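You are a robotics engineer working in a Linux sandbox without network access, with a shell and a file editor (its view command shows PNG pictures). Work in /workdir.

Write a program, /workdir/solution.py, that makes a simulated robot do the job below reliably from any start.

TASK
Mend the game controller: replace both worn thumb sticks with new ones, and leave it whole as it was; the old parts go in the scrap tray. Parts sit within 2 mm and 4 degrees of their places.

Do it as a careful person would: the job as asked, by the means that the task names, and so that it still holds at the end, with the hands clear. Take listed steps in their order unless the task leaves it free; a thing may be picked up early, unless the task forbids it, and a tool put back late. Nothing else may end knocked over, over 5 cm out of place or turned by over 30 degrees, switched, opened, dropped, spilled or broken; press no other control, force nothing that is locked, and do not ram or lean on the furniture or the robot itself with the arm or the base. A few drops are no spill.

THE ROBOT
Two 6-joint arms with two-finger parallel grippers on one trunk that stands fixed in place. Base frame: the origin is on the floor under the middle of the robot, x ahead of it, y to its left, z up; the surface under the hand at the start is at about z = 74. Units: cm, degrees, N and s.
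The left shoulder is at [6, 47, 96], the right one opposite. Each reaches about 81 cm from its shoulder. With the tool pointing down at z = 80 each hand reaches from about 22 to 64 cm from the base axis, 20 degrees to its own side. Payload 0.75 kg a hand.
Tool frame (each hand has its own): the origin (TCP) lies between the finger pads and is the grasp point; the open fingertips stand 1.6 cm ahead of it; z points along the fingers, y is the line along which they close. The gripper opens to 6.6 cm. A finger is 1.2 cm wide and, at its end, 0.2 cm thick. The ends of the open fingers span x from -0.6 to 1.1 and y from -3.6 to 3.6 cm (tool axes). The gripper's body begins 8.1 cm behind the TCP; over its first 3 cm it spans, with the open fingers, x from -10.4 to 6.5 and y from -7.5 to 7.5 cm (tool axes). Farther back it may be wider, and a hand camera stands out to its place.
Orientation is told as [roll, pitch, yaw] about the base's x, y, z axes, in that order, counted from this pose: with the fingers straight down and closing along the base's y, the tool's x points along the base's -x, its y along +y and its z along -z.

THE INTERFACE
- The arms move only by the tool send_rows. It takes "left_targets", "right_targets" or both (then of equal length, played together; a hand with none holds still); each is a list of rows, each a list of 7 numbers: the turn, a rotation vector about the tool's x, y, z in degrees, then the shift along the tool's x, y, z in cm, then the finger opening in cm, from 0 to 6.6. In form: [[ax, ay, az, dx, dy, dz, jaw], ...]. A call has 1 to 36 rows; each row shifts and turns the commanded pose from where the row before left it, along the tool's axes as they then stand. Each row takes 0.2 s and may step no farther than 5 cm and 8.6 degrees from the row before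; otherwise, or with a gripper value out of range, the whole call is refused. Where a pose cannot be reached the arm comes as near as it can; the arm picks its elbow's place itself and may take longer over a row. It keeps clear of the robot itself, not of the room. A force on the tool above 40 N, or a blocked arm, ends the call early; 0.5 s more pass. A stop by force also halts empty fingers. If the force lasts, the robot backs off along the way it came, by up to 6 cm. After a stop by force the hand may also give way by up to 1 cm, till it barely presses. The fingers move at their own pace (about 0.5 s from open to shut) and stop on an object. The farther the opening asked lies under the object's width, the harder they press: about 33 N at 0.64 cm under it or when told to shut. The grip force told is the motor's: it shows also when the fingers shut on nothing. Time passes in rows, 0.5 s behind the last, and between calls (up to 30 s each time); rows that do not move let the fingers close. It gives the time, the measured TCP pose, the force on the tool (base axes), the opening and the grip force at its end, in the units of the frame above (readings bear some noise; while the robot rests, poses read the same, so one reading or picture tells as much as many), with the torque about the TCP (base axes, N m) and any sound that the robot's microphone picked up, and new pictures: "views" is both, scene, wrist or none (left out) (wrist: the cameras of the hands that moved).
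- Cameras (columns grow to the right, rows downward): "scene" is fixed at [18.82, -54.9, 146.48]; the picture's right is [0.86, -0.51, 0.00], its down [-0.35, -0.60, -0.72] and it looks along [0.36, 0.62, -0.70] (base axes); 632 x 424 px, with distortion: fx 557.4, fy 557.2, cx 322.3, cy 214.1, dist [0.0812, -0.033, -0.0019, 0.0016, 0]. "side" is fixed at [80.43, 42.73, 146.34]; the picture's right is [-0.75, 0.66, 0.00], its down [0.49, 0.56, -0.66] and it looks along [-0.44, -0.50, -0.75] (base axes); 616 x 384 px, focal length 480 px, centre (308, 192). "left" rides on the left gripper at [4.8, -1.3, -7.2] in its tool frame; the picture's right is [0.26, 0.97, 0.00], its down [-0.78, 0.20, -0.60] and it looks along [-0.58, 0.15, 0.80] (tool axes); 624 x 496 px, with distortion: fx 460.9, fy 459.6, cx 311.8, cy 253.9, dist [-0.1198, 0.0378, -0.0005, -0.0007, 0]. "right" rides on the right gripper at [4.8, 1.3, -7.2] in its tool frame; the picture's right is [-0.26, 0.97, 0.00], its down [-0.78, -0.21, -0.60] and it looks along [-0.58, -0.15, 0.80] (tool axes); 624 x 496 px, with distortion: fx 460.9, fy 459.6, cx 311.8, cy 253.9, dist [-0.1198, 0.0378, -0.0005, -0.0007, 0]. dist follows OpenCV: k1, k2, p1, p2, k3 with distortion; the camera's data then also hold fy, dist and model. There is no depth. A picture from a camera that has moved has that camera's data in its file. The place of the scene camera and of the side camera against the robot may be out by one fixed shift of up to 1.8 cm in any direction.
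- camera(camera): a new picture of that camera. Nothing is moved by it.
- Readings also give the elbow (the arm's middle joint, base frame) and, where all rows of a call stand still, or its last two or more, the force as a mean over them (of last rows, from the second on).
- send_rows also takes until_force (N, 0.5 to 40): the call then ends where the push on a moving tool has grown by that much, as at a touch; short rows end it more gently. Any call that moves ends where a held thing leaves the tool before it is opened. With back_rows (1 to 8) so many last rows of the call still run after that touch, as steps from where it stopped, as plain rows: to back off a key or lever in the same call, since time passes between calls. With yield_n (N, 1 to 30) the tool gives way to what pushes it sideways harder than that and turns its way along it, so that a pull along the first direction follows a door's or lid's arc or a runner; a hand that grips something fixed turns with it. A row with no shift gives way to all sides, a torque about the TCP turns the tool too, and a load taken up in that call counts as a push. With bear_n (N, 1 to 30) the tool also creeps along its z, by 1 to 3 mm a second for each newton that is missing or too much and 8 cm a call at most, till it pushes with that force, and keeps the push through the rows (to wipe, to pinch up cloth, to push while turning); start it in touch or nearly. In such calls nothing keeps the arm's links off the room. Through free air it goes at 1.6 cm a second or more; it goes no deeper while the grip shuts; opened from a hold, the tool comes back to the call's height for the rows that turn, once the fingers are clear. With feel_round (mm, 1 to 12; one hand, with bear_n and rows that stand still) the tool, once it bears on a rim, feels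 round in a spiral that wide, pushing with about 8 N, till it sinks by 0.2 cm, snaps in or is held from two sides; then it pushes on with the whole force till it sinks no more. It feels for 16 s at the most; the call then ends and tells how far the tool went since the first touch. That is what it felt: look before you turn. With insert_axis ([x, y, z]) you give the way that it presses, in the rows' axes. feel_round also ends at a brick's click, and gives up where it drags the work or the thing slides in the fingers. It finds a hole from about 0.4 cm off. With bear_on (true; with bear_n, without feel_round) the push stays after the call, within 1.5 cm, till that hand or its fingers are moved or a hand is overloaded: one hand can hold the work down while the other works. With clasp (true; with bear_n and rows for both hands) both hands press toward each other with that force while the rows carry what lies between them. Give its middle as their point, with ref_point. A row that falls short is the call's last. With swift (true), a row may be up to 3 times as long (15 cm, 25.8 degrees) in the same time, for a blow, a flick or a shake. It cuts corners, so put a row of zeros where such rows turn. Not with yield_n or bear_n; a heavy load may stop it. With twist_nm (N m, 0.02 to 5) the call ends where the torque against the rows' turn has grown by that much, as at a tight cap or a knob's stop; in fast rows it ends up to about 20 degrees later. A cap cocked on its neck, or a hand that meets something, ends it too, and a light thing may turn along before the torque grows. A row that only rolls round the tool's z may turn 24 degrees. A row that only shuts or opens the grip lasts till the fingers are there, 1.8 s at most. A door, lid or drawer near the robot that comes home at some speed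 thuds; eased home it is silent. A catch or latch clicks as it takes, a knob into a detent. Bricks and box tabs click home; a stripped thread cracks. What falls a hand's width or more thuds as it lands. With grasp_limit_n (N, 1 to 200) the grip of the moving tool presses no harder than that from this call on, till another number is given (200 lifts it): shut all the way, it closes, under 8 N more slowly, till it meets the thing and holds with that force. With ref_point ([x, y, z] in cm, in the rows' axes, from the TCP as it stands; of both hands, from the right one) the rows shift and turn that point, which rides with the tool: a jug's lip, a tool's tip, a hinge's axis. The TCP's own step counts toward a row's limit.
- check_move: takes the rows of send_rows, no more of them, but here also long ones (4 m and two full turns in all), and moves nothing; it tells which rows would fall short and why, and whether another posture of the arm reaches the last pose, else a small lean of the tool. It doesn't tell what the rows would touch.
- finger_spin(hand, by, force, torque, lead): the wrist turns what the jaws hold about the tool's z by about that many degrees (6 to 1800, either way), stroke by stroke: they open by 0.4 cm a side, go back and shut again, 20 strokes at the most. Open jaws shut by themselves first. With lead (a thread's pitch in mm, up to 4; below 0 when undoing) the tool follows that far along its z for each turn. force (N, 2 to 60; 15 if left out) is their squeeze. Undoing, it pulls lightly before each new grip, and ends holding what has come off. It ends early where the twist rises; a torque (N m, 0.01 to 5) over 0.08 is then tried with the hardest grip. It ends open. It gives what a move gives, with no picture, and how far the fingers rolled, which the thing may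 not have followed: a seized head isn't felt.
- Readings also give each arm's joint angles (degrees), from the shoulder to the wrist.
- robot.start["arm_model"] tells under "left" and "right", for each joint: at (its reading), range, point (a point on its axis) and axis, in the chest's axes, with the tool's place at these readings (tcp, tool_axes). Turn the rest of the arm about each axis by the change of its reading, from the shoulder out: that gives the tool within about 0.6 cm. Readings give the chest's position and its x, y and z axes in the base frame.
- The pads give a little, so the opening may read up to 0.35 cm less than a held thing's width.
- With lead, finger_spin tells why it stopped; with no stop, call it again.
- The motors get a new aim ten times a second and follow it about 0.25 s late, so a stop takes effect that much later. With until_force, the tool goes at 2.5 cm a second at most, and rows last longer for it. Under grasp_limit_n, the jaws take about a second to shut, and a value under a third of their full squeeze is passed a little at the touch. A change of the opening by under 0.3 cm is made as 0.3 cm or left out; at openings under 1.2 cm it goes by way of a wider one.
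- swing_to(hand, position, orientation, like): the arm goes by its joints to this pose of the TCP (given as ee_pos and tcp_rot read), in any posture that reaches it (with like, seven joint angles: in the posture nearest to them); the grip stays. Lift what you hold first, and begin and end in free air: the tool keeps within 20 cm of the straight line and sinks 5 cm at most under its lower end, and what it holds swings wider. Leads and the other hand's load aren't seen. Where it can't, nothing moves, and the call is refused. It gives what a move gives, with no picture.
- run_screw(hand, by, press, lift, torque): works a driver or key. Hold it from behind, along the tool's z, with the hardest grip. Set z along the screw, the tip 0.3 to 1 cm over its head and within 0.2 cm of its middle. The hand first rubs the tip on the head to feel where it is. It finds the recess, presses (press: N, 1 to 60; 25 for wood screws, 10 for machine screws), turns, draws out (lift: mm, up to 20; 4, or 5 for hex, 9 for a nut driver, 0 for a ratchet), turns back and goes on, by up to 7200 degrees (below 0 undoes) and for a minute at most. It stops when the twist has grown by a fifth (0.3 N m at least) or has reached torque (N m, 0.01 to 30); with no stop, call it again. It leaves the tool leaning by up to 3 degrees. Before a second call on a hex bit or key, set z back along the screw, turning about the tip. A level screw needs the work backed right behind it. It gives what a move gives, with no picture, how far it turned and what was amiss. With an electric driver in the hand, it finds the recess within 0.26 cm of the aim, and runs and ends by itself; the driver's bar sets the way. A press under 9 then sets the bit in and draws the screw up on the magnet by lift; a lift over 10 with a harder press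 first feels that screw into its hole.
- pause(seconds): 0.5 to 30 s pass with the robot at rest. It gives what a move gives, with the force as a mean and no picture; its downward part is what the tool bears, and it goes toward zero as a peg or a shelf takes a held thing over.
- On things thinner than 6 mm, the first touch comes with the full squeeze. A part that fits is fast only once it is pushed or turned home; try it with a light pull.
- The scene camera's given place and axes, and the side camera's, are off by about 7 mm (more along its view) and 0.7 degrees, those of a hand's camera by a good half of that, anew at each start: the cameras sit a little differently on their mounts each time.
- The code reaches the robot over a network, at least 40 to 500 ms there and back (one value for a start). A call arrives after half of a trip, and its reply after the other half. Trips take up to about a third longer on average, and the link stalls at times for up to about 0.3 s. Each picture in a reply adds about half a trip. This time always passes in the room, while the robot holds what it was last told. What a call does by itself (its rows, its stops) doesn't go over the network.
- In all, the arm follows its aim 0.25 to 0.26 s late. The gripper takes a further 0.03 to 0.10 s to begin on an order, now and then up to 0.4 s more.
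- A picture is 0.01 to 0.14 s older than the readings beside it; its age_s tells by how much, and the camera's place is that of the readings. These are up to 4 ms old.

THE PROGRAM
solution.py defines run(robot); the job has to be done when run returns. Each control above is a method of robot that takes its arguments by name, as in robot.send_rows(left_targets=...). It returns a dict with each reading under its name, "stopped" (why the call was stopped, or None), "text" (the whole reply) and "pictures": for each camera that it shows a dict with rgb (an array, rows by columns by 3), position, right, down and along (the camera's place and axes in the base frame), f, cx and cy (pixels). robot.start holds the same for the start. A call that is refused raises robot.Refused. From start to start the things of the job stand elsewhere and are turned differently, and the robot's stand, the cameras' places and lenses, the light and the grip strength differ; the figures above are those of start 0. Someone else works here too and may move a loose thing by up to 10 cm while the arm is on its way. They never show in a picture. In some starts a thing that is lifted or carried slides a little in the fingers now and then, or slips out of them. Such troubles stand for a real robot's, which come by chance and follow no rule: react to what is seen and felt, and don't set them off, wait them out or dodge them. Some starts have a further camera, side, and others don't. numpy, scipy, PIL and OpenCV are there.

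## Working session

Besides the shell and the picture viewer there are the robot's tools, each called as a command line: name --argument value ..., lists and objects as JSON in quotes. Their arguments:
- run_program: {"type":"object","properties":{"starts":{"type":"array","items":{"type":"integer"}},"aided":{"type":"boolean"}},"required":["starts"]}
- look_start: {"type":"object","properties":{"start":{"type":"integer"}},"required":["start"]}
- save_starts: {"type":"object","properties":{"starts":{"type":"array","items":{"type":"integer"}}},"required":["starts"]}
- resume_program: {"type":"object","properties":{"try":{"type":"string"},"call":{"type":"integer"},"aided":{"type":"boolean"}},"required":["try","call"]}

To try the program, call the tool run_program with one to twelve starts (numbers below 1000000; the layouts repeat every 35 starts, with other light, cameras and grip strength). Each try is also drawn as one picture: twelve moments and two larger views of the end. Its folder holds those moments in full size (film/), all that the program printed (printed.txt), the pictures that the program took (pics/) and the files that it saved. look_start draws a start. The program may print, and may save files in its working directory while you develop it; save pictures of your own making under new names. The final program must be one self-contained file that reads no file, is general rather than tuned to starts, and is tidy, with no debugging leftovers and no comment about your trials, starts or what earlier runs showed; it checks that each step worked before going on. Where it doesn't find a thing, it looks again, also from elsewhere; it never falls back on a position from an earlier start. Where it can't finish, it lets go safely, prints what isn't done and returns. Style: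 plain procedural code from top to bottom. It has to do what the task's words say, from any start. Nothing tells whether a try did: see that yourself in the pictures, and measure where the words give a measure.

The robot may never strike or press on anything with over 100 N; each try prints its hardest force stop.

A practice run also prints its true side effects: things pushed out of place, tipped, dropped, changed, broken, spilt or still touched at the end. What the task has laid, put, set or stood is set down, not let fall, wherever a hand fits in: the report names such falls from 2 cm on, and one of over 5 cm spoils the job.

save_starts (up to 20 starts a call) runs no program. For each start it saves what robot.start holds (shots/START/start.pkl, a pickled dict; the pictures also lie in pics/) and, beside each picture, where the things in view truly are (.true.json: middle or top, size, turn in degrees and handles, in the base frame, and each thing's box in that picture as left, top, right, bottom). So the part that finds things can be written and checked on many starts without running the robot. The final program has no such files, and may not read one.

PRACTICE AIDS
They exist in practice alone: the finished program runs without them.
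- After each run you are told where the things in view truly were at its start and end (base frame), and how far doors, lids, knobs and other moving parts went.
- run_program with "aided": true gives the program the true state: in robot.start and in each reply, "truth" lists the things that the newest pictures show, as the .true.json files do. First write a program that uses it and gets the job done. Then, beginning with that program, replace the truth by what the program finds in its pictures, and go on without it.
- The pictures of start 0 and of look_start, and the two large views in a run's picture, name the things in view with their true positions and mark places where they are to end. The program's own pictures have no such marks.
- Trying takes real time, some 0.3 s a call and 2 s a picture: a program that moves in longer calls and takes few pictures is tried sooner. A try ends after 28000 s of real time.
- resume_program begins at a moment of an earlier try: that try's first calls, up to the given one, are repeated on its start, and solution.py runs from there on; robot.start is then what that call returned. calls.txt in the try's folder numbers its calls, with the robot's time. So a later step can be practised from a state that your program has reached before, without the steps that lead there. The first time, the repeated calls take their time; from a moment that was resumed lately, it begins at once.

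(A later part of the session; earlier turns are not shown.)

View /workdir/v/a.png

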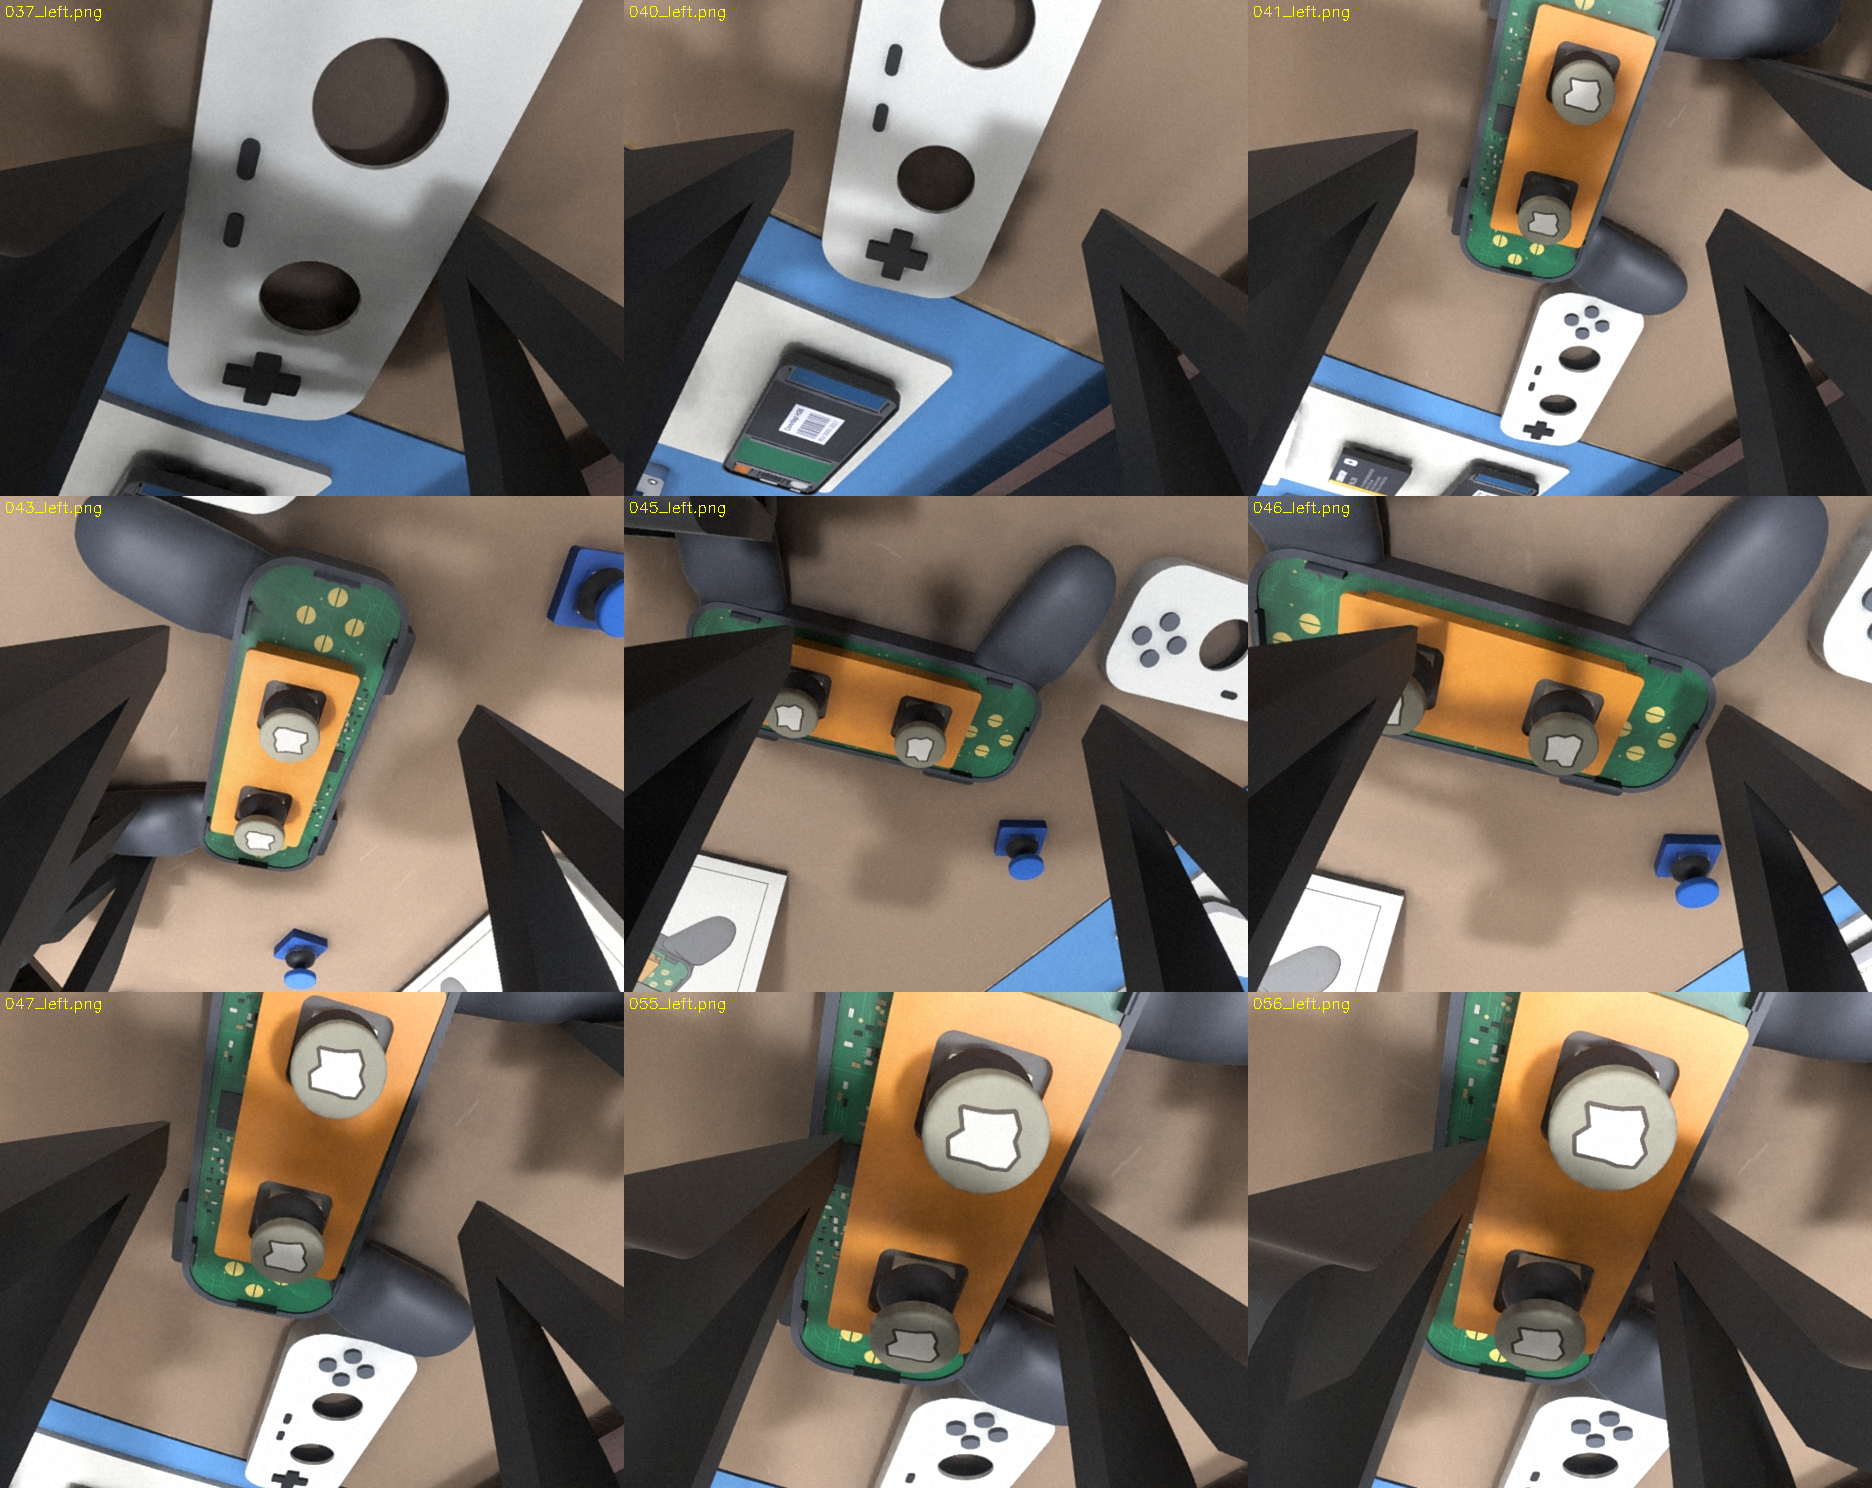

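View /workdir/v/b.png

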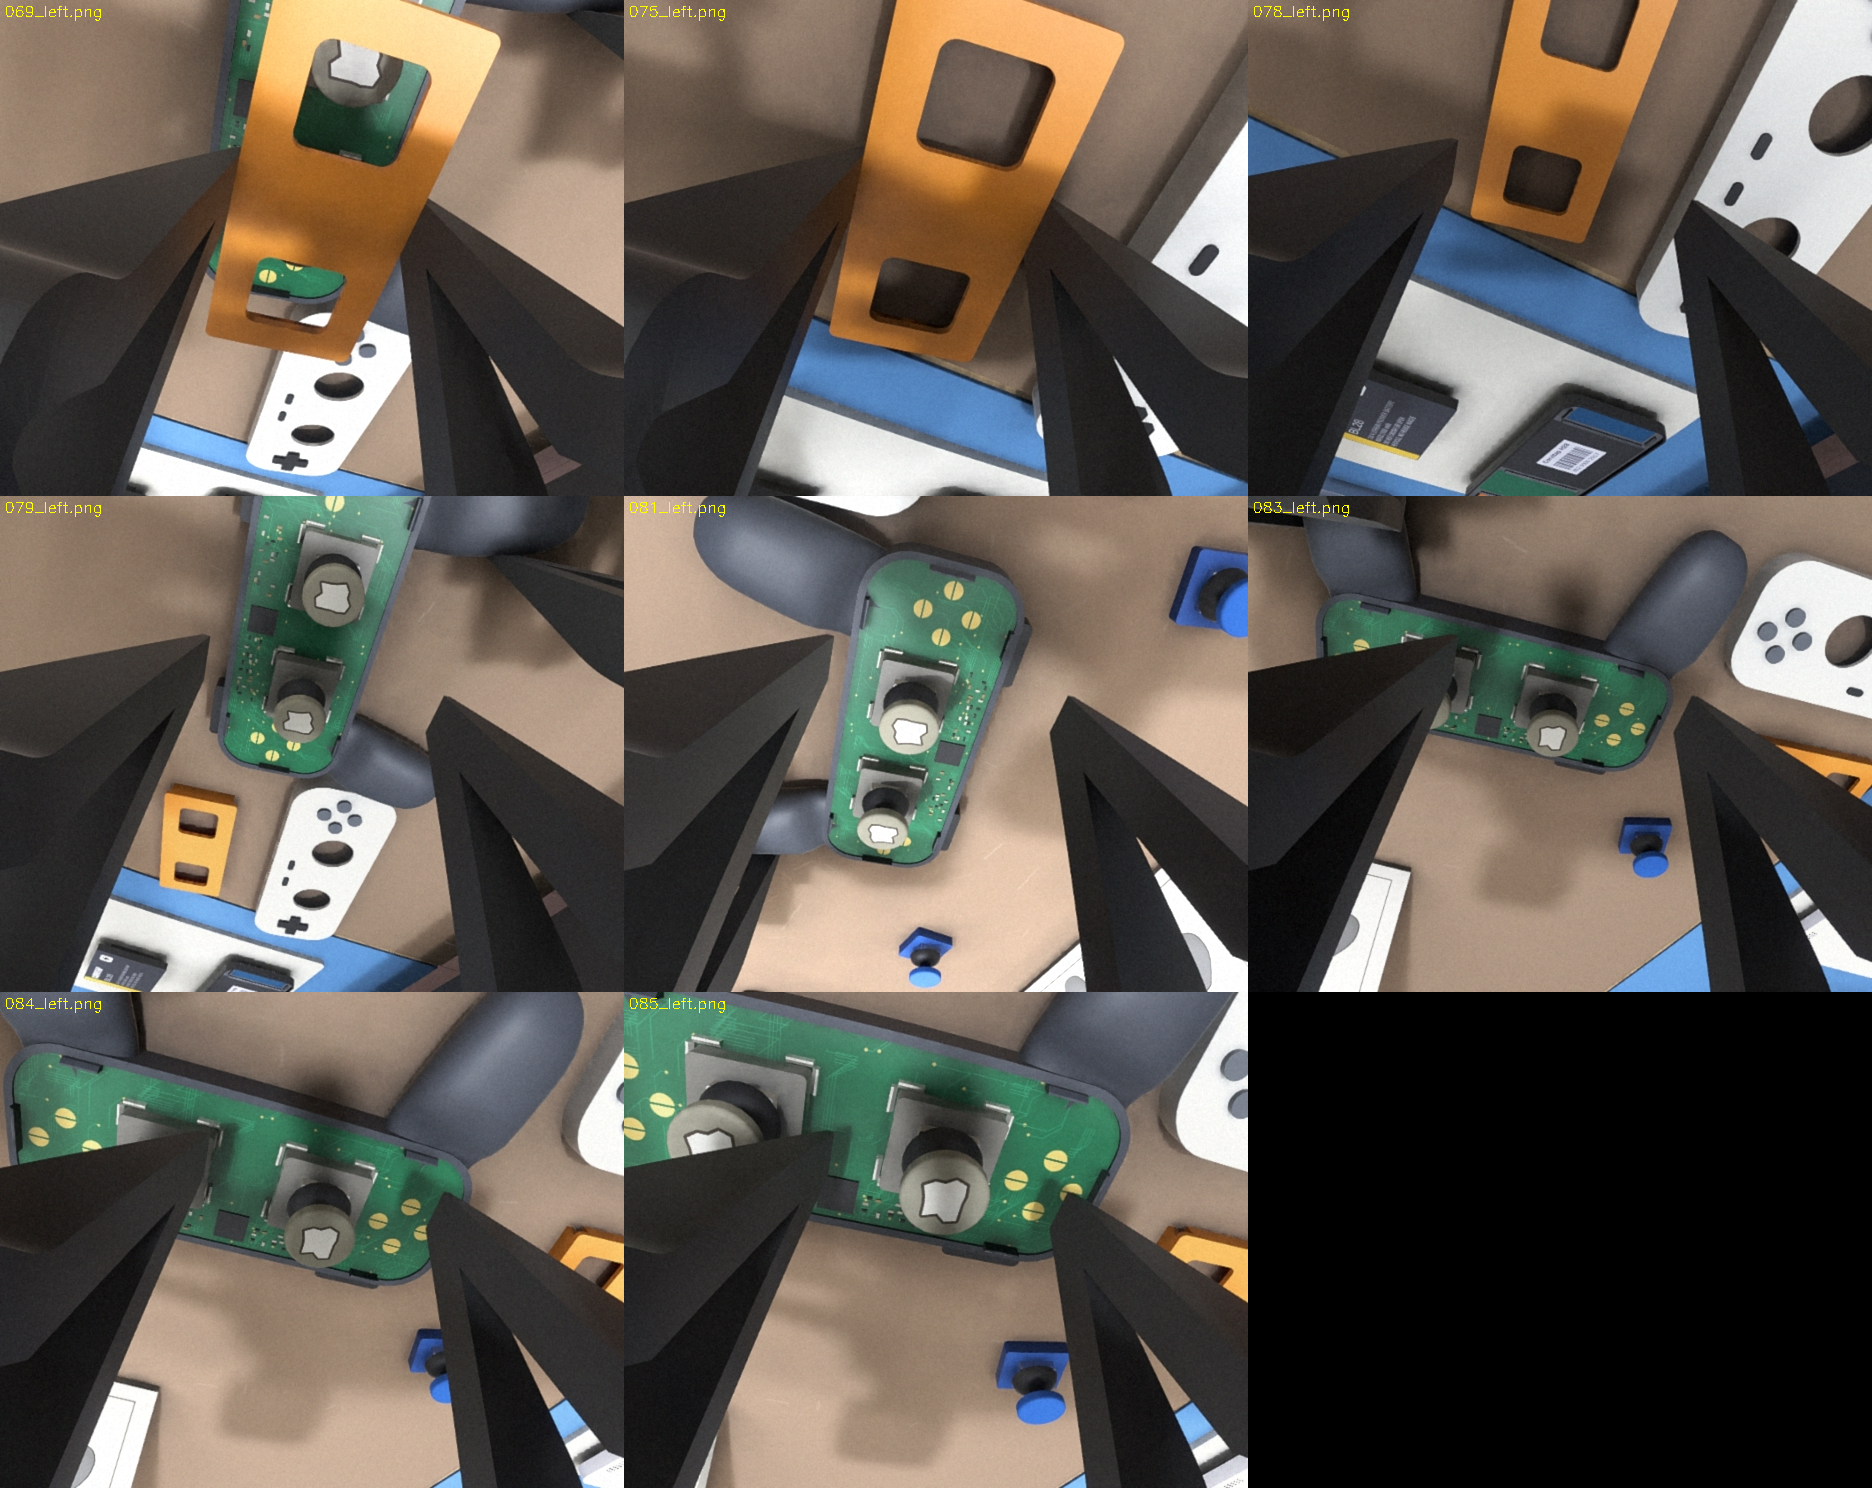

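```bash
cd /workdir && ls && cat vis0.py
```

```text
ba.py
dev.py
e1.py
mont.py
mot0.py
pics
runs
shots
solution.py
start0
summ.py
t1.py
t2.py
t3.py
t4.py
t5.py
v
vis0.py
import numpy as np, cv2
from scipy.spatial.transform import Rotation as Rot
def frame(R=np.eye(3),p=(0,0,0)):
    T=np.eye(4);T[:3,:3]=R;T[:3,3]=p;return T
def turn(v): return Rot.from_rotvec(v,degrees=True).as_matrix()
def flat(x,y,z,yaw): return frame(turn([0,0,yaw]),(x,y,z))
inv=np.linalg.inv
def carry(T,P): return np.asarray(P,float)@T[:3,:3].T+T[:3,3]
def cam_pose(p):
    u,_,v=np.linalg.svd(np.c_[p['right'],p['down'],p['along']]);return frame(u@v,p['position'])
def project(pic,X):
    z=np.maximum(X[...,2],0.3);x=X[...,0]/z;y=X[...,1]/z
    k1,k2,p1,p2,k3=pic.get('dist',np.zeros(5))
    r2=np.minimum(x*x+y*y,1.5);g=1+r2*(k1+r2*(k2+r2*k3))
    u=x*g+2*p1*x*y+p2*(r2+2*x*x);v=y*g+p1*(r2+2*y*y)+2*p2*x*y
    return np.stack([pic['f']*u+pic['cx'],pic.get('fy',pic['f'])*v+pic['cy']],-1)
def rounded(cx,cy,w,h,r,z,step=0.2):
    "rows: point(3), outward normal(3)"
    out=[];a,b=w/2-r,h/2-r
    for k,(sx,sy) in enumerate(((1,1),(-1,1),(-1,-1),(1,-1))):
        n=int(round(r*np.pi/2/step))
        for t in (k+(np.arange(n)+.5)/max(n,1))*np.pi/2:
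            out.append([cx+sx*a+r*np.cos(t),cy+sy*b+r*np.sin(t),z,-np.sin(t),np.cos(t),0])
        nx,ny=((0,1),(-1,0),(0,-1),(1,0))[k];L=a if nx==0 else b;n=int(round(2*L/step))
        for t in ((np.arange(n)+.5)/max(n,1)*2-1)*L:
            out.append([cx+nx*w/2+abs(ny)*t,cy+ny*h/2+abs(nx)*t,z,-ny,nx,0])
    return np.array(out).reshape(-1,6)
def ring(cx,cy,r,z,step=0.2): return rounded(cx,cy,2*r,2*r,r,z,step)
def tag(E,w): return np.c_[E,np.tile(w,(len(E),1))]
def logim(pic):
    if 'log' not in pic: pic['log']=np.log(cv2.GaussianBlur(pic['rgb'].astype(np.float32),(0,0),0.8)+25)
    return pic['log']
def geom(pic,T,E):
    P=carry(T,E[:,:3]);uv=project(pic,P)
    t=project(pic,P+0.01*E[:,3:6]@T[:3,:3].T)-uv;t/=np.linalg.norm(t,axis=1,keepdims=True)+1e-12
    n=np.c_[-t[:,1],t[:,0]]
    return uv,n,t
def seek(pic,uv,n,t,W,r,thr=0.02):
    s=np.arange(-r-2,r+3.)
    g=0
    for o in (-1.2,0,1.2):
        xy=(uv[:,None]+s[None,:,None]*n[:,None]+o*t[:,None]).astype(np.float32)
        g=g+np.einsum('nsc,nc->ns',cv2.remap(logim(pic),xy[...,0],xy[...,1],cv2.INTER_LINEAR,borderMode=cv2.BORDER_REPLICATE),W)/3
    d=(g[:,2:]-g[:,:-2])/2;s=s[1:-1]
    pk=(d[:,1:-1]>=d[:,:-2])&(d[:,1:-1]>d[:,2:])&(d[:,1:-1]>thr)
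    sc=np.where(pk,np.sqrt(np.abs(d[:,1:-1]))*np.exp(-0.5*(s[1:-1]/r)**2),0)
    k=sc.argmax(1)+1;i=np.arange(len(k));a,b,c=d[i,k-1],d[i,k],d[i,k+1]
    off=s[k]+np.clip(0.5*(a-c)/np.minimum(a-2*b+c,-1e-9),-1,1)
    return off,sc.max(1)>0
def step(x): return frame(Rot.from_rotvec(x[:3]).as_matrix(),x[3:])
def fit(pic,T,E,radii=(14,8,4,3),mask=None,sig=(0.2,0.2,0.2,3,3,3)):
    H,Wd=pic['rgb'].shape[:2];T0=T.copy()
    for r in radii:
        uv,n,t=geom(pic,T,E)
        vis=(uv[:,0]>4)&(uv[:,0]<Wd-5)&(uv[:,1]>4)&(uv[:,1]<H-5)
        if mask is not None: vis[vis]&=mask[uv[vis,1].astype(int),uv[vis,0].astype(int)]==0
        off,ok=seek(pic,uv,n,t,E[:,6:9],r);ok&=vis
        q=(uv+off[:,None]*n)[ok];nn=n[ok];P=E[ok,:3]
        for c in (r,r/2,r/3,r/4):
            c=max(c,0.6)
            res=lambda T:np.sum((project(pic,carry(T,P))-q)*nn,1)
            e=res(T);J=np.stack([(res(T@step(d))-e)/1e-5 for d in 1e-5*np.eye(6)],1)
            w=1/(1+(e/c)**2)**2
            D=inv(T0)@T;x0=np.r_[Rot.from_matrix(D[:3,:3]).as_rotvec(),D[:3,3]];Pr=np.diag(1/np.array(sig)**2)
            A=J.T@(J*w[:,None])+Pr
            T=T@step(-np.linalg.solve(A,J.T@(w*e)+Pr@x0))
    e=res(T);good=np.zeros(len(E),bool);good[ok]=np.abs(e)<1.2
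    return T,dict(vis=vis,good=good,q=uv+off[:,None]*n,n=n,ok=ok,rms=np.sqrt(np.mean(e[np.abs(e)<1.2]**2)),cov=inv(A))
def draw(pic,T,E,info=None,s=2):
    im=cv2.resize(pic['rgb'][:,:,::-1],None,fx=s,fy=s,interpolation=cv2.INTER_CUBIC)
    for k,(u,v) in enumerate(project(pic,carry(T,E[:,:3]))):
        c=(0,255,0) if info is None or info['good'][k] else ((0,0,255) if info['vis'][k] else (255,128,0))
        cv2.circle(im,(int((u+.5)*s*8),int((v+.5)*s*8)),10,c,-1,cv2.LINE_AA,3)
    return im
UP=np.ones(3)/3;DOWN=-UP
def plate_edges(w=14.0,h=5.42,r=1.625,z=2.5,hx=2.3,hy=-0.295,hr=1.135,dx=-5.295,dy=0.2,dl=2.0,dw=0.69,dz=2.6,bx=5.28,by=0.19,bs=0.8,br=0.39,bz=2.62,sx=0.8,sy=1.673,sw=0.78,sh=0.327,sz=2.55):
    cross=np.r_[rounded(dx,dy,dl,dw,0.1,dz),rounded(dx,dy,dw,dl,0.1,dz)]
    cross=cross[np.maximum(abs(cross[:,0]-dx),abs(cross[:,1]-dy))>dw/2+0.1]
    return np.r_[tag(rounded(0,0,w,h,r,z),[0,0,-1]),tag(ring(-hx,hy,hr,z),UP),tag(ring(hx,hy,hr,z),UP),tag(cross,UP),
      tag(np.concatenate([ring(bx+a*bs,by+b*bs,br,bz) for a,b in ((1,0),(-1,0),(0,1),(0,-1))]),UP),
      tag(np.r_[rounded(-sx,sy,sw,sh,sh/2,sz),rounded(sx,sy,sw,sh,sh/2,sz)],UP)]
def line(a,b,n):
    a,b=np.array(a,float),np.array(b,float)
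    return np.c_[a+((np.arange(n)+.5)/n)[:,None]*(b-a),np.tile((b-a)/np.linalg.norm(b-a),(n,1))]
def finger_edges(jaw):
    g=jaw/2;one=np.r_[line((.4,g,0),(-.4,g,0),10),line((-.545,g+.014,-.15),(-1.522,g+.282,-3),24),line((.905,g+1.054,-2),(.514,g+.246,-.1),20)]
    return tag(np.r_[one,one*[1,-1,1,-1,1,-1]],UP)
def scan(pic,Ts,E,blur):
    "edge score of each pose"
    g=cv2.GaussianBlur(logim(pic),(0,0),blur)
    gx=cv2.Sobel(g,-1,1,0,scale=blur/8);gy=cv2.Sobel(g,-1,0,1,scale=blur/8)
    Ts=np.array(Ts);P=np.einsum('kij,nj->kni',Ts[:,:3,:3],E[:,:3])+Ts[:,None,:3,3]
    uv=project(pic,P);t=project(pic,P+0.01*np.einsum('kij,nj->kni',Ts[:,:3,:3],E[:,3:6]))-uv
    t/=np.linalg.norm(t,axis=2,keepdims=True)+1e-12;uv=uv.astype(np.float32)
    a,b=(np.einsum('knc,nc->kn',cv2.remap(i,uv[...,0],uv[...,1],cv2.INTER_LINEAR),E[:,6:9]) for i in (gx,gy))
    d=b*t[...,0]-a*t[...,1];o=np.abs(a*t[...,0]+b*t[...,1])
    return np.mean(np.clip((d-o)/0.1,-0.3,1),1)
def find_fingers(pic,Ttool,jaw):
    T0=inv(cam_pose(pic))@Ttool;E=finger_edges(jaw)
    g=np.arange(-1.2,1.21,0.15)
    Ts=[T0@frame(p=(x+0.5,y,z+1.6)) for x in g for y in g for z in g]
    T=Ts[int(np.argmax(scan(pic,Ts,E[::3],3.5)))]
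    return fit(pic,T,E,(10,6,3,3),sig=(0.003,0.003,0.003,1,1,1))
```

```bash
cd /workdir && cat mot0.py e1.py dev.py ba.py mont.py; ls runs; ls runs/009_start32 runs/009_start32/pics; nproc
```

```text
import pickle
R0=np.diag([-1.,1,-1])
S={}
def reading(h,r=None):
    r=r or S['r'];return frame(Rot.from_euler('xyz',r[h+'_tcp_rot'],degrees=True).as_matrix()@R0,r[h+'_ee_pos'])
def tool(x,y,z,yaw=0,roll=0,pitch=0): return frame(Rot.from_euler('xyz',[roll,pitch,yaw],degrees=True).as_matrix()@R0,(x,y,z))
def begin(robot):
    S.update(robot=robot,r=robot.start,log=[],aim={},jaw={})
    S['model']=robot.start.get('arm_model')
    for h in ('left','right'): S['aim'][h]=reading(h);S['jaw'][h]=6.6
def rows_to(A,B,jaw,step=2.5,n=1):
    rv=Rot.from_matrix(A[:3,:3].T@B[:3,:3]).as_rotvec(degrees=True);d=B[:3,3]-A[:3,3]
    n=int(max(n,np.ceil(np.linalg.norm(d)/step),np.ceil(np.linalg.norm(rv)/8)))
    return [[float(v) for v in (*(rv/n),*((A[:3,:3]@turn(rv*i/n)).T@d/n),jaw)] for i in range(n)]
def send(h,path,jaw=None,step=2.5,n=1,rest=1,note='',**k):
    if jaw is not None:S['jaw'][h]=jaw
    rows=[];A=S['aim'][h]
    for B in (path if isinstance(path,list) else [path]): rows+=rows_to(A,B,S['jaw'][h],step,n);A=B
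    rows+=[[0.]*6+[S['jaw'][h]]]*rest
    while rows:
        r=S['robot'].send_rows(**{h+'_targets':rows[:36]},**k);rows=rows[36:]
    S['r']=r;S['aim'][h]=A
    if r['stopped']: S['aim'][h]=reading(h)
    S['log'].append(dict(h=h,aim=A,note=note,r={a:b for a,b in r.items() if a!='pictures'}))
    extra=[l for l in r['text'].split('\n') if not l.startswith(('left_','right_','chest','time_s','left joints','right joints'))]
    print(len(S['log']),note,h,'aim',A[:3,3].round(2),'at',r[h+'_ee_pos'],r[h+'_tcp_rot'],'F',r[h+'_contact_force'],'jaw',r[h+'_gripper_width'],r[h+'_gripper_force'],'t',r['time_s'],r['stopped'] or '',extra or '')
    return r
def chain(m,q):
    T=np.eye(4);ax=[];pt=[]
    for j in (0,1,3,4,5,6):
        a=np.array(m['axis'][j]);p=np.array(m['point'][j]);a=a/np.linalg.norm(a)
        ax.append(T[:3,:3]@a);pt.append(carry(T,p)+[0,0,96])
        R=turn(a*(q[j]-m['at'][j]));T=T@frame(R,p-R@p)
    F=frame(p=(0,0,96))@T@frame(np.array(m['tool_axes']).T,m['tcp'])
    ax=np.array(ax);pt=np.array(pt)
    J=np.r_[ax.T,np.cross(ax,F[:3,3]-pt).T*np.pi/180]
    return F,J
def gap(A,B): return np.r_[Rot.from_matrix(B[:3,:3]@A[:3,:3].T).as_rotvec(degrees=True),B[:3,3]-A[:3,3]]
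def shifted(A,d): return frame(turn(d[:3])@A[:3,:3],A[:3,3]+d[3:])
TIP=frame(p=(0.36,0,1.55))
def hand(h): return reading(h)@TIP
def calib(h,pic):
    T,i=find_fingers(pic,reading(h),S['r'][h+'_gripper_width']);S.setdefault('camf',{})[h]=T;print('fingers',i['good'].sum())
def cam(h): return hand(h)@inv(S['camf'][h])
def snap(h): 
    S['r']=S['robot'].camera(camera=h) if 0 else S['r']
    return S['robot'].camera(camera=h)['pictures'][h]
def show(T): return str(T[:3,3].round(2))+str(Rot.from_matrix(T[:3,:3]).as_euler('xyz',degrees=True).round(1))
def goto(h,F,**k): return send(h,F@inv(TIP),**k)
def settle(h,F,tol=0.08,n=4,gain=1.0,**k):
    for i in range(n):
        d=gap(reading(h),F@inv(TIP))
        if np.linalg.norm(d[3:])<tol and np.linalg.norm(d[:3])<0.8:break
        send(h,shifted(S['aim'][h],d*gain),note='settle %s'%d[3:].round(2),**k)
def truth(r,*names):
    for t in r.get('truth',[]):
        if any(n in t['name'] for n in names): print('   TRUTH',t['name'],t.get('centre'),t['yaw'],t.get('tilt'),t.get('foot_top_z'))
def grip_frame(x,y,z,yaw): return tool(x,y,z,yaw)
def look(h,W,E,radii=(14,8,4,3),wide=0,sig=(0.2,0.2,0.2,3,3,3)):
    p=snap(h);T=inv(cam(h))@W
    if wide:
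        g=np.arange(-wide,wide+.01,0.2);C=[T@flat(x,y,0,a) for x in g for y in g for a in (-4,0,4)]
        T=C[np.argmax(scan(p,C,E[::2],3))]
    T,i=fit(p,T,E,radii,sig=sig);W=cam(h)@T
    print('  look',h,show(W),i['good'].sum(),i['vis'].sum(),'hand in obj',show(inv(W)@hand(h)@frame(R0)))
    return W
def up(h,dz,**k): return send(h,shifted(S['aim'][h],np.array([0,0,0,0,0,dz])),**k)
def lean(x,y,z,yaw,pitch,roll): return frame(turn([0,0,yaw])@turn([roll,0,0])@turn([0,pitch,0])@R0,(x,y,z))
def true_pose(name,r=None):
    t=[t for t in (r or S['robot'].start)['truth'] if name in t['name']][0];return flat(*t['centre'][:2],74,t['yaw'])
np.set_printoptions(suppress=True,linewidth=200)
def pull(h,name,n=10):
    for k in range(n):
        r=up(h,0.5,note='pull');print('     holder',r['right_ee_pos'],r['right_contact_force'])
        if 'pop' in r['text']:break
    truth(snapr(h),name,'game')
def snapr(h): return S['robot'].camera(camera=h)
def put(h,F,jaw,name):
    A=hand(h);goto(h,shifted(A,np.array([0,0,0,0,0,80.5-A[2,3]])),step=1)
    goto(h,frame(p=(0,0,4))@F);goto(h,frame(p=(0,0,0.6))@F,step=1)
    send(h,shifted(S['aim'][h],np.array([0,0,0,0,0,-2])),n=10,until_force=4,note='touch')
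    truth(snapr(h),name)
    send(h,S['aim'][h],jaw=jaw,rest=3);up(h,5);truth(snapr(h),name)
def run(robot):
    begin(robot);h='left';g='right'
    for a in ('left','right'): calib(a,robot.start['pictures'][a])
    E=plate_edges();W=true_pose('face');V=W
    goto(h,W@tool(-22,5,20,140))
    goto(g,V@lean(5.0,-7,10,105,-10,5))
    V=look(g,V,E,wide=2)
    goto(g,V@lean(5.8,-5.5,4.5,105,-35,10),jaw=5)
    V=look(g,V,E,wide=1)
    F=V@lean(5.7,-5.0,1.0,105,-35,10)
    goto(g,F,step=1);settle(g,F,n=2,gain=0.7)
    r=send(g,S['aim'][g],jaw=0,rest=4,note='hold')
    r=up(g,-1.2,n=3)
    goto(h,W@tool(0,0,7,180))
    W=look(h,W,E,wide=2)
    goto(h,W@tool(0,0,4.5,180));settle(h,W@tool(0,0,4,180),n=1)
    W=look(h,W,E)
    up(h,-1.5,n=4)
    settle(h,W@tool(0,0,1.9,180),gain=0.7)
    W=look(h,W,E)
    r=send(h,S['aim'][h],jaw=0,rest=4,note='grip')
    pull(h,'face')
    F=W@tool(-15,-5.5,0.5,180)
    put(h,F,6.6,'face')
    for P in ((2,0,9,180),(-6,0,8,0),(0,-4,9,90),(0,-1,5,90),(0,-0.3,4,180)):
        goto(h,W@tool(*P),views='wrist')
    send(h,S['aim'][h],jaw=4.6,rest=2)
    settle(h,W@tool(0,-0.3,1.65,180),gain=0.7)
    snap(h)
    r=send(h,S['aim'][h],jaw=0,rest=4,note='grip',views='wrist')
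    pull(h,'retain')
    put(h,W@tool(-15,2,0.35,180),5,'retain')
    for P in ((2,0,9,180),(-6,0,8,0),(0,-4,9,90),(0,-1,5,90),(-2.3,-0.3,4.5,90)):
        goto(h,W@tool(*P),views='wrist')
    pickle.dump(dict({k:v for k,v in S.items() if k not in('robot','r')},W=W),open('state.pkl','wb'))
import numpy as np, cv2, json, pickle, glob
from scipy.spatial.transform import Rotation as Rot
from mont import mont
R0=np.diag([-1.,1,-1])
def rot(rpy): return Rot.from_euler('xyz',rpy,degrees=True).as_matrix()@R0
def load(png):
    d=json.load(open(png[:-4]+'.json')); d['rgb']=cv2.imread(png)[:,:,::-1].copy()
    for k in ('position','right','down','along'): d[k]=np.array(d[k])
    return d
def K_of(p): return np.array([[p['f'],0,p['cx']],[0,p.get('fy',p['f']),p['cy']],[0,0,1.]]),np.array(p.get('dist',[0]*5),float)
def pose_of(p):
    T=np.eye(4);R=np.c_[p['right'],p['down'],p['along']];u,_,v=np.linalg.svd(R);T[:3,:3]=u@v;T[:3,3]=p['position'];return T
def proj(p,T,X):
    K,D=K_of(p);Xc=(np.asarray(X,float).reshape(-1,3)-T[:3,3])@T[:3,:3]
    return cv2.projectPoints(Xc,np.zeros(3),np.zeros(3),K,D)[0][:,0]
def ortho(p,T,c,yaw,w,h,s=60):
    a=np.radians(yaw);ex=np.array([np.cos(a),np.sin(a),0]);ey=np.array([-np.sin(a),np.cos(a),0])
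    u,v=np.meshgrid((np.arange(int(w*s))+.5)/s-w/2,h/2-(np.arange(int(h*s))+.5)/s)
    X=np.array(c)+u[...,None]*ex+v[...,None]*ey
    uv=proj(p,T,X).reshape(*u.shape,2).astype(np.float32)
    return cv2.remap(p['rgb'],uv[...,0],uv[...,1],cv2.INTER_CUBIC)[:,:,::-1].copy()
def zoom(png,x0,y0,x1,y1,s=3,gamma=1,grid=0):
    i=cv2.imread(png) if isinstance(png,str) else png
    i=cv2.resize(i[y0:y1,x0:x1],None,fx=s,fy=s,interpolation=cv2.INTER_CUBIC)
    i=(255*(i/255.)**gamma).astype(np.uint8)
    if grid:
        for x in range((x0//grid+1)*grid,x1,grid):
            cv2.line(i,(int((x-x0+.5)*s),0),(int((x-x0+.5)*s),8),(0,255,0),1);cv2.putText(i,str(x),(int((x-x0+.5)*s)-10,20),0,0.35,(0,255,0))
        for y in range((y0//grid+1)*grid,y1,grid):
            cv2.line(i,(0,int((y-y0+.5)*s)),(8,int((y-y0+.5)*s)),(0,255,0),1);cv2.putText(i,str(y),(10,int((y-y0+.5)*s)+4),0,0.35,(0,255,0))
    return i
from dev import *
from vis0 import *
from scipy.optimize import least_squares
import inspect
np.set_printoptions(suppress=True,linewidth=200,precision=3)
def bundle(pics,Ts,make,par,free,rounds=(6,4,3),masks=None):
    "make(**par) must give the same number of rows for nearby par -> use nearest-point association"
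    from scipy.spatial import cKDTree
    par=dict(par);Ts=list(Ts)
    for r in rounds:
        obs=[]
        for k,(p,T) in enumerate(zip(pics,Ts)):
            Ts[k],i=fit(p,T,make(**par),(r,r),mask=masks[k] if masks else None);obs.append((i['q'],i['n'],i['ok']))
        E0=make(**par)
        D=[]
        for f in free:
            for e in (1e-4,-1e-4):
                q=dict(par);q[f]+=e;E1=make(**q)
                if len(E1)==len(E0):break
            D.append((E1[:,:3]-E0[:,:3])/e)
        D=np.array(D)
        def res(x):
            P=E0[:,:3]+np.einsum('f,fnc->nc',x[:len(free)],D)
            return np.r_[np.concatenate([np.sum((project(p,carry(T@step(x[len(free)+6*k:][:6]),P[ok]))-q[ok])*n[ok],1) for k,(p,T,(q,n,ok)) in enumerate(zip(pics,Ts,obs))]),x[:len(free)]*0.5]
        s=least_squares(res,np.zeros(len(free)+6*len(pics)),loss='cauchy',f_scale=r/8)
        for k,f in enumerate(free):par[f]+=s.x[k]
        Ts=[T@step(s.x[len(free)+6*k:][:6]) for k,T in enumerate(Ts)]
        print({f:round(float(par[f]),3) for f in free},np.median(abs(s.fun)).round(3))
    return par,Ts
def defaults(f): return {k:v.default for k,v in inspect.signature(f).parameters.items()}
if __name__=='__main__':
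    F=['runs/003_start0/pics/'+f for f in ('003_left.png','004_left.png','005_left.png','007_left.png')]+['runs/007_start0/pics/0%d_left.png'%k for k in (18,25,26)]+['runs/005_start0/pics/015_left.png']
    pics=[load(f) for f in F];E=plate_edges()
    Ts=[]
    for p in pics:
        T0=inv(cam_pose(p))@flat(41.8,7.4,74,-131);g=np.arange(-2,2.1,0.2)
        C=[T0@flat(x,y,0,2) for x in g for y in g]
        Ts.append(fit(p,C[np.argmax(scan(p,C,E[::2],3))],E,(14,8,4))[0])
    par=defaults(plate_edges)
    par,Ts=bundle(pics,Ts,plate_edges,par,[k for k in par if k not in('w','z','st')])
    mont([draw(p,T,plate_edges(**par),None,1) for p,T in zip(pics,Ts)],4,'v/a.png')
    ims=[ortho(pics[k],inv(Ts[k]),[0,-2.5,1.05],0,18,14,50) for k in (4,5)]
    for i in ims:
        for x in range(-8,9):
            for y in range(-9,5): cv2.circle(i,(int((x+9)*50),int((4.5-y)*50)),2,(0,255,0) if x and y else (0,0,255),-1)
    mont(ims,2,'v/b.png')
import sys,cv2,numpy as np
def mont(files,cols,out,scale=1.0,labels=None):
    ims=[cv2.imread(f) if isinstance(f,str) else f for f in files]
    if scale!=1: ims=[cv2.resize(i,None,fx=scale,fy=scale,interpolation=cv2.INTER_AREA if scale<1 else cv2.INTER_CUBIC) for i in ims]
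    h=max(i.shape[0] for i in ims);w=max(i.shape[1] for i in ims)
    rows=(len(ims)+cols-1)//cols
    M=np.zeros((rows*h,cols*w,3),np.uint8)
    for k,i in enumerate(ims):
        y,x=(k//cols)*h,(k%cols)*w
        M[y:y+i.shape[0],x:x+i.shape[1]]=i
        lab=labels[k] if labels else (files[k].split('/')[-1] if isinstance(files[k],str) else '')
        cv2.putText(M,str(lab),(x+4,y+16),0,0.5,(0,255,255),1)
    cv2.imwrite(out,M)
if __name__=='__main__':
    mont(sys.argv[4:],int(sys.argv[2]),sys.argv[1],float(sys.argv[3]))
003_start0
004_start0
005_start0
006_start0
007_start0
008_start32
009_start32
runs/009_start32:
calls.txt
film
film.png
pics
printed.txt
solution.py
state.pkl

runs/009_start32/pics:
000_left.json
000_left.png
000_right.json
000_right.png
000_scene.json
000_scene.png
000_side.json
000_side.png
003_right.json
003_right.png
006_right.json
006_right.png
014_left.json
014_left.png
018_left.json
018_left.png
025_left.json
025_left.png
031_left.json
031_left.png
037_left.json
037_left.png
040_left.json
040_left.png
041_left.json
041_left.png
043_left.json
043_left.png
045_left.json
045_left.png
046_left.json
046_left.png
047_left.json
047_left.png
055_left.json
055_left.png
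056_left.json
056_left.png
069_left.json
069_left.png
075_left.json
075_left.png
078_left.json
078_left.png
079_left.json
079_left.png
081_left.json
081_left.png
083_left.json
083_left.png
084_left.json
084_left.png
085_left.json
085_left.png
2
```

```bash
cd /workdir && R=runs/009_start32/pics; python3 mont.py v/a.png 3 1 $R/041_left.png $R/043_left.png $R/045_left.png $R/046_left.png $R/047_left.png $R/056_left.png; python3 mont.py v/b.png 3 1 $R/078_left.png $R/079_left.png $R/081_left.png $R/083_left.png $R/084_left.png $R/085_left.png
```

```text
(no output)
```

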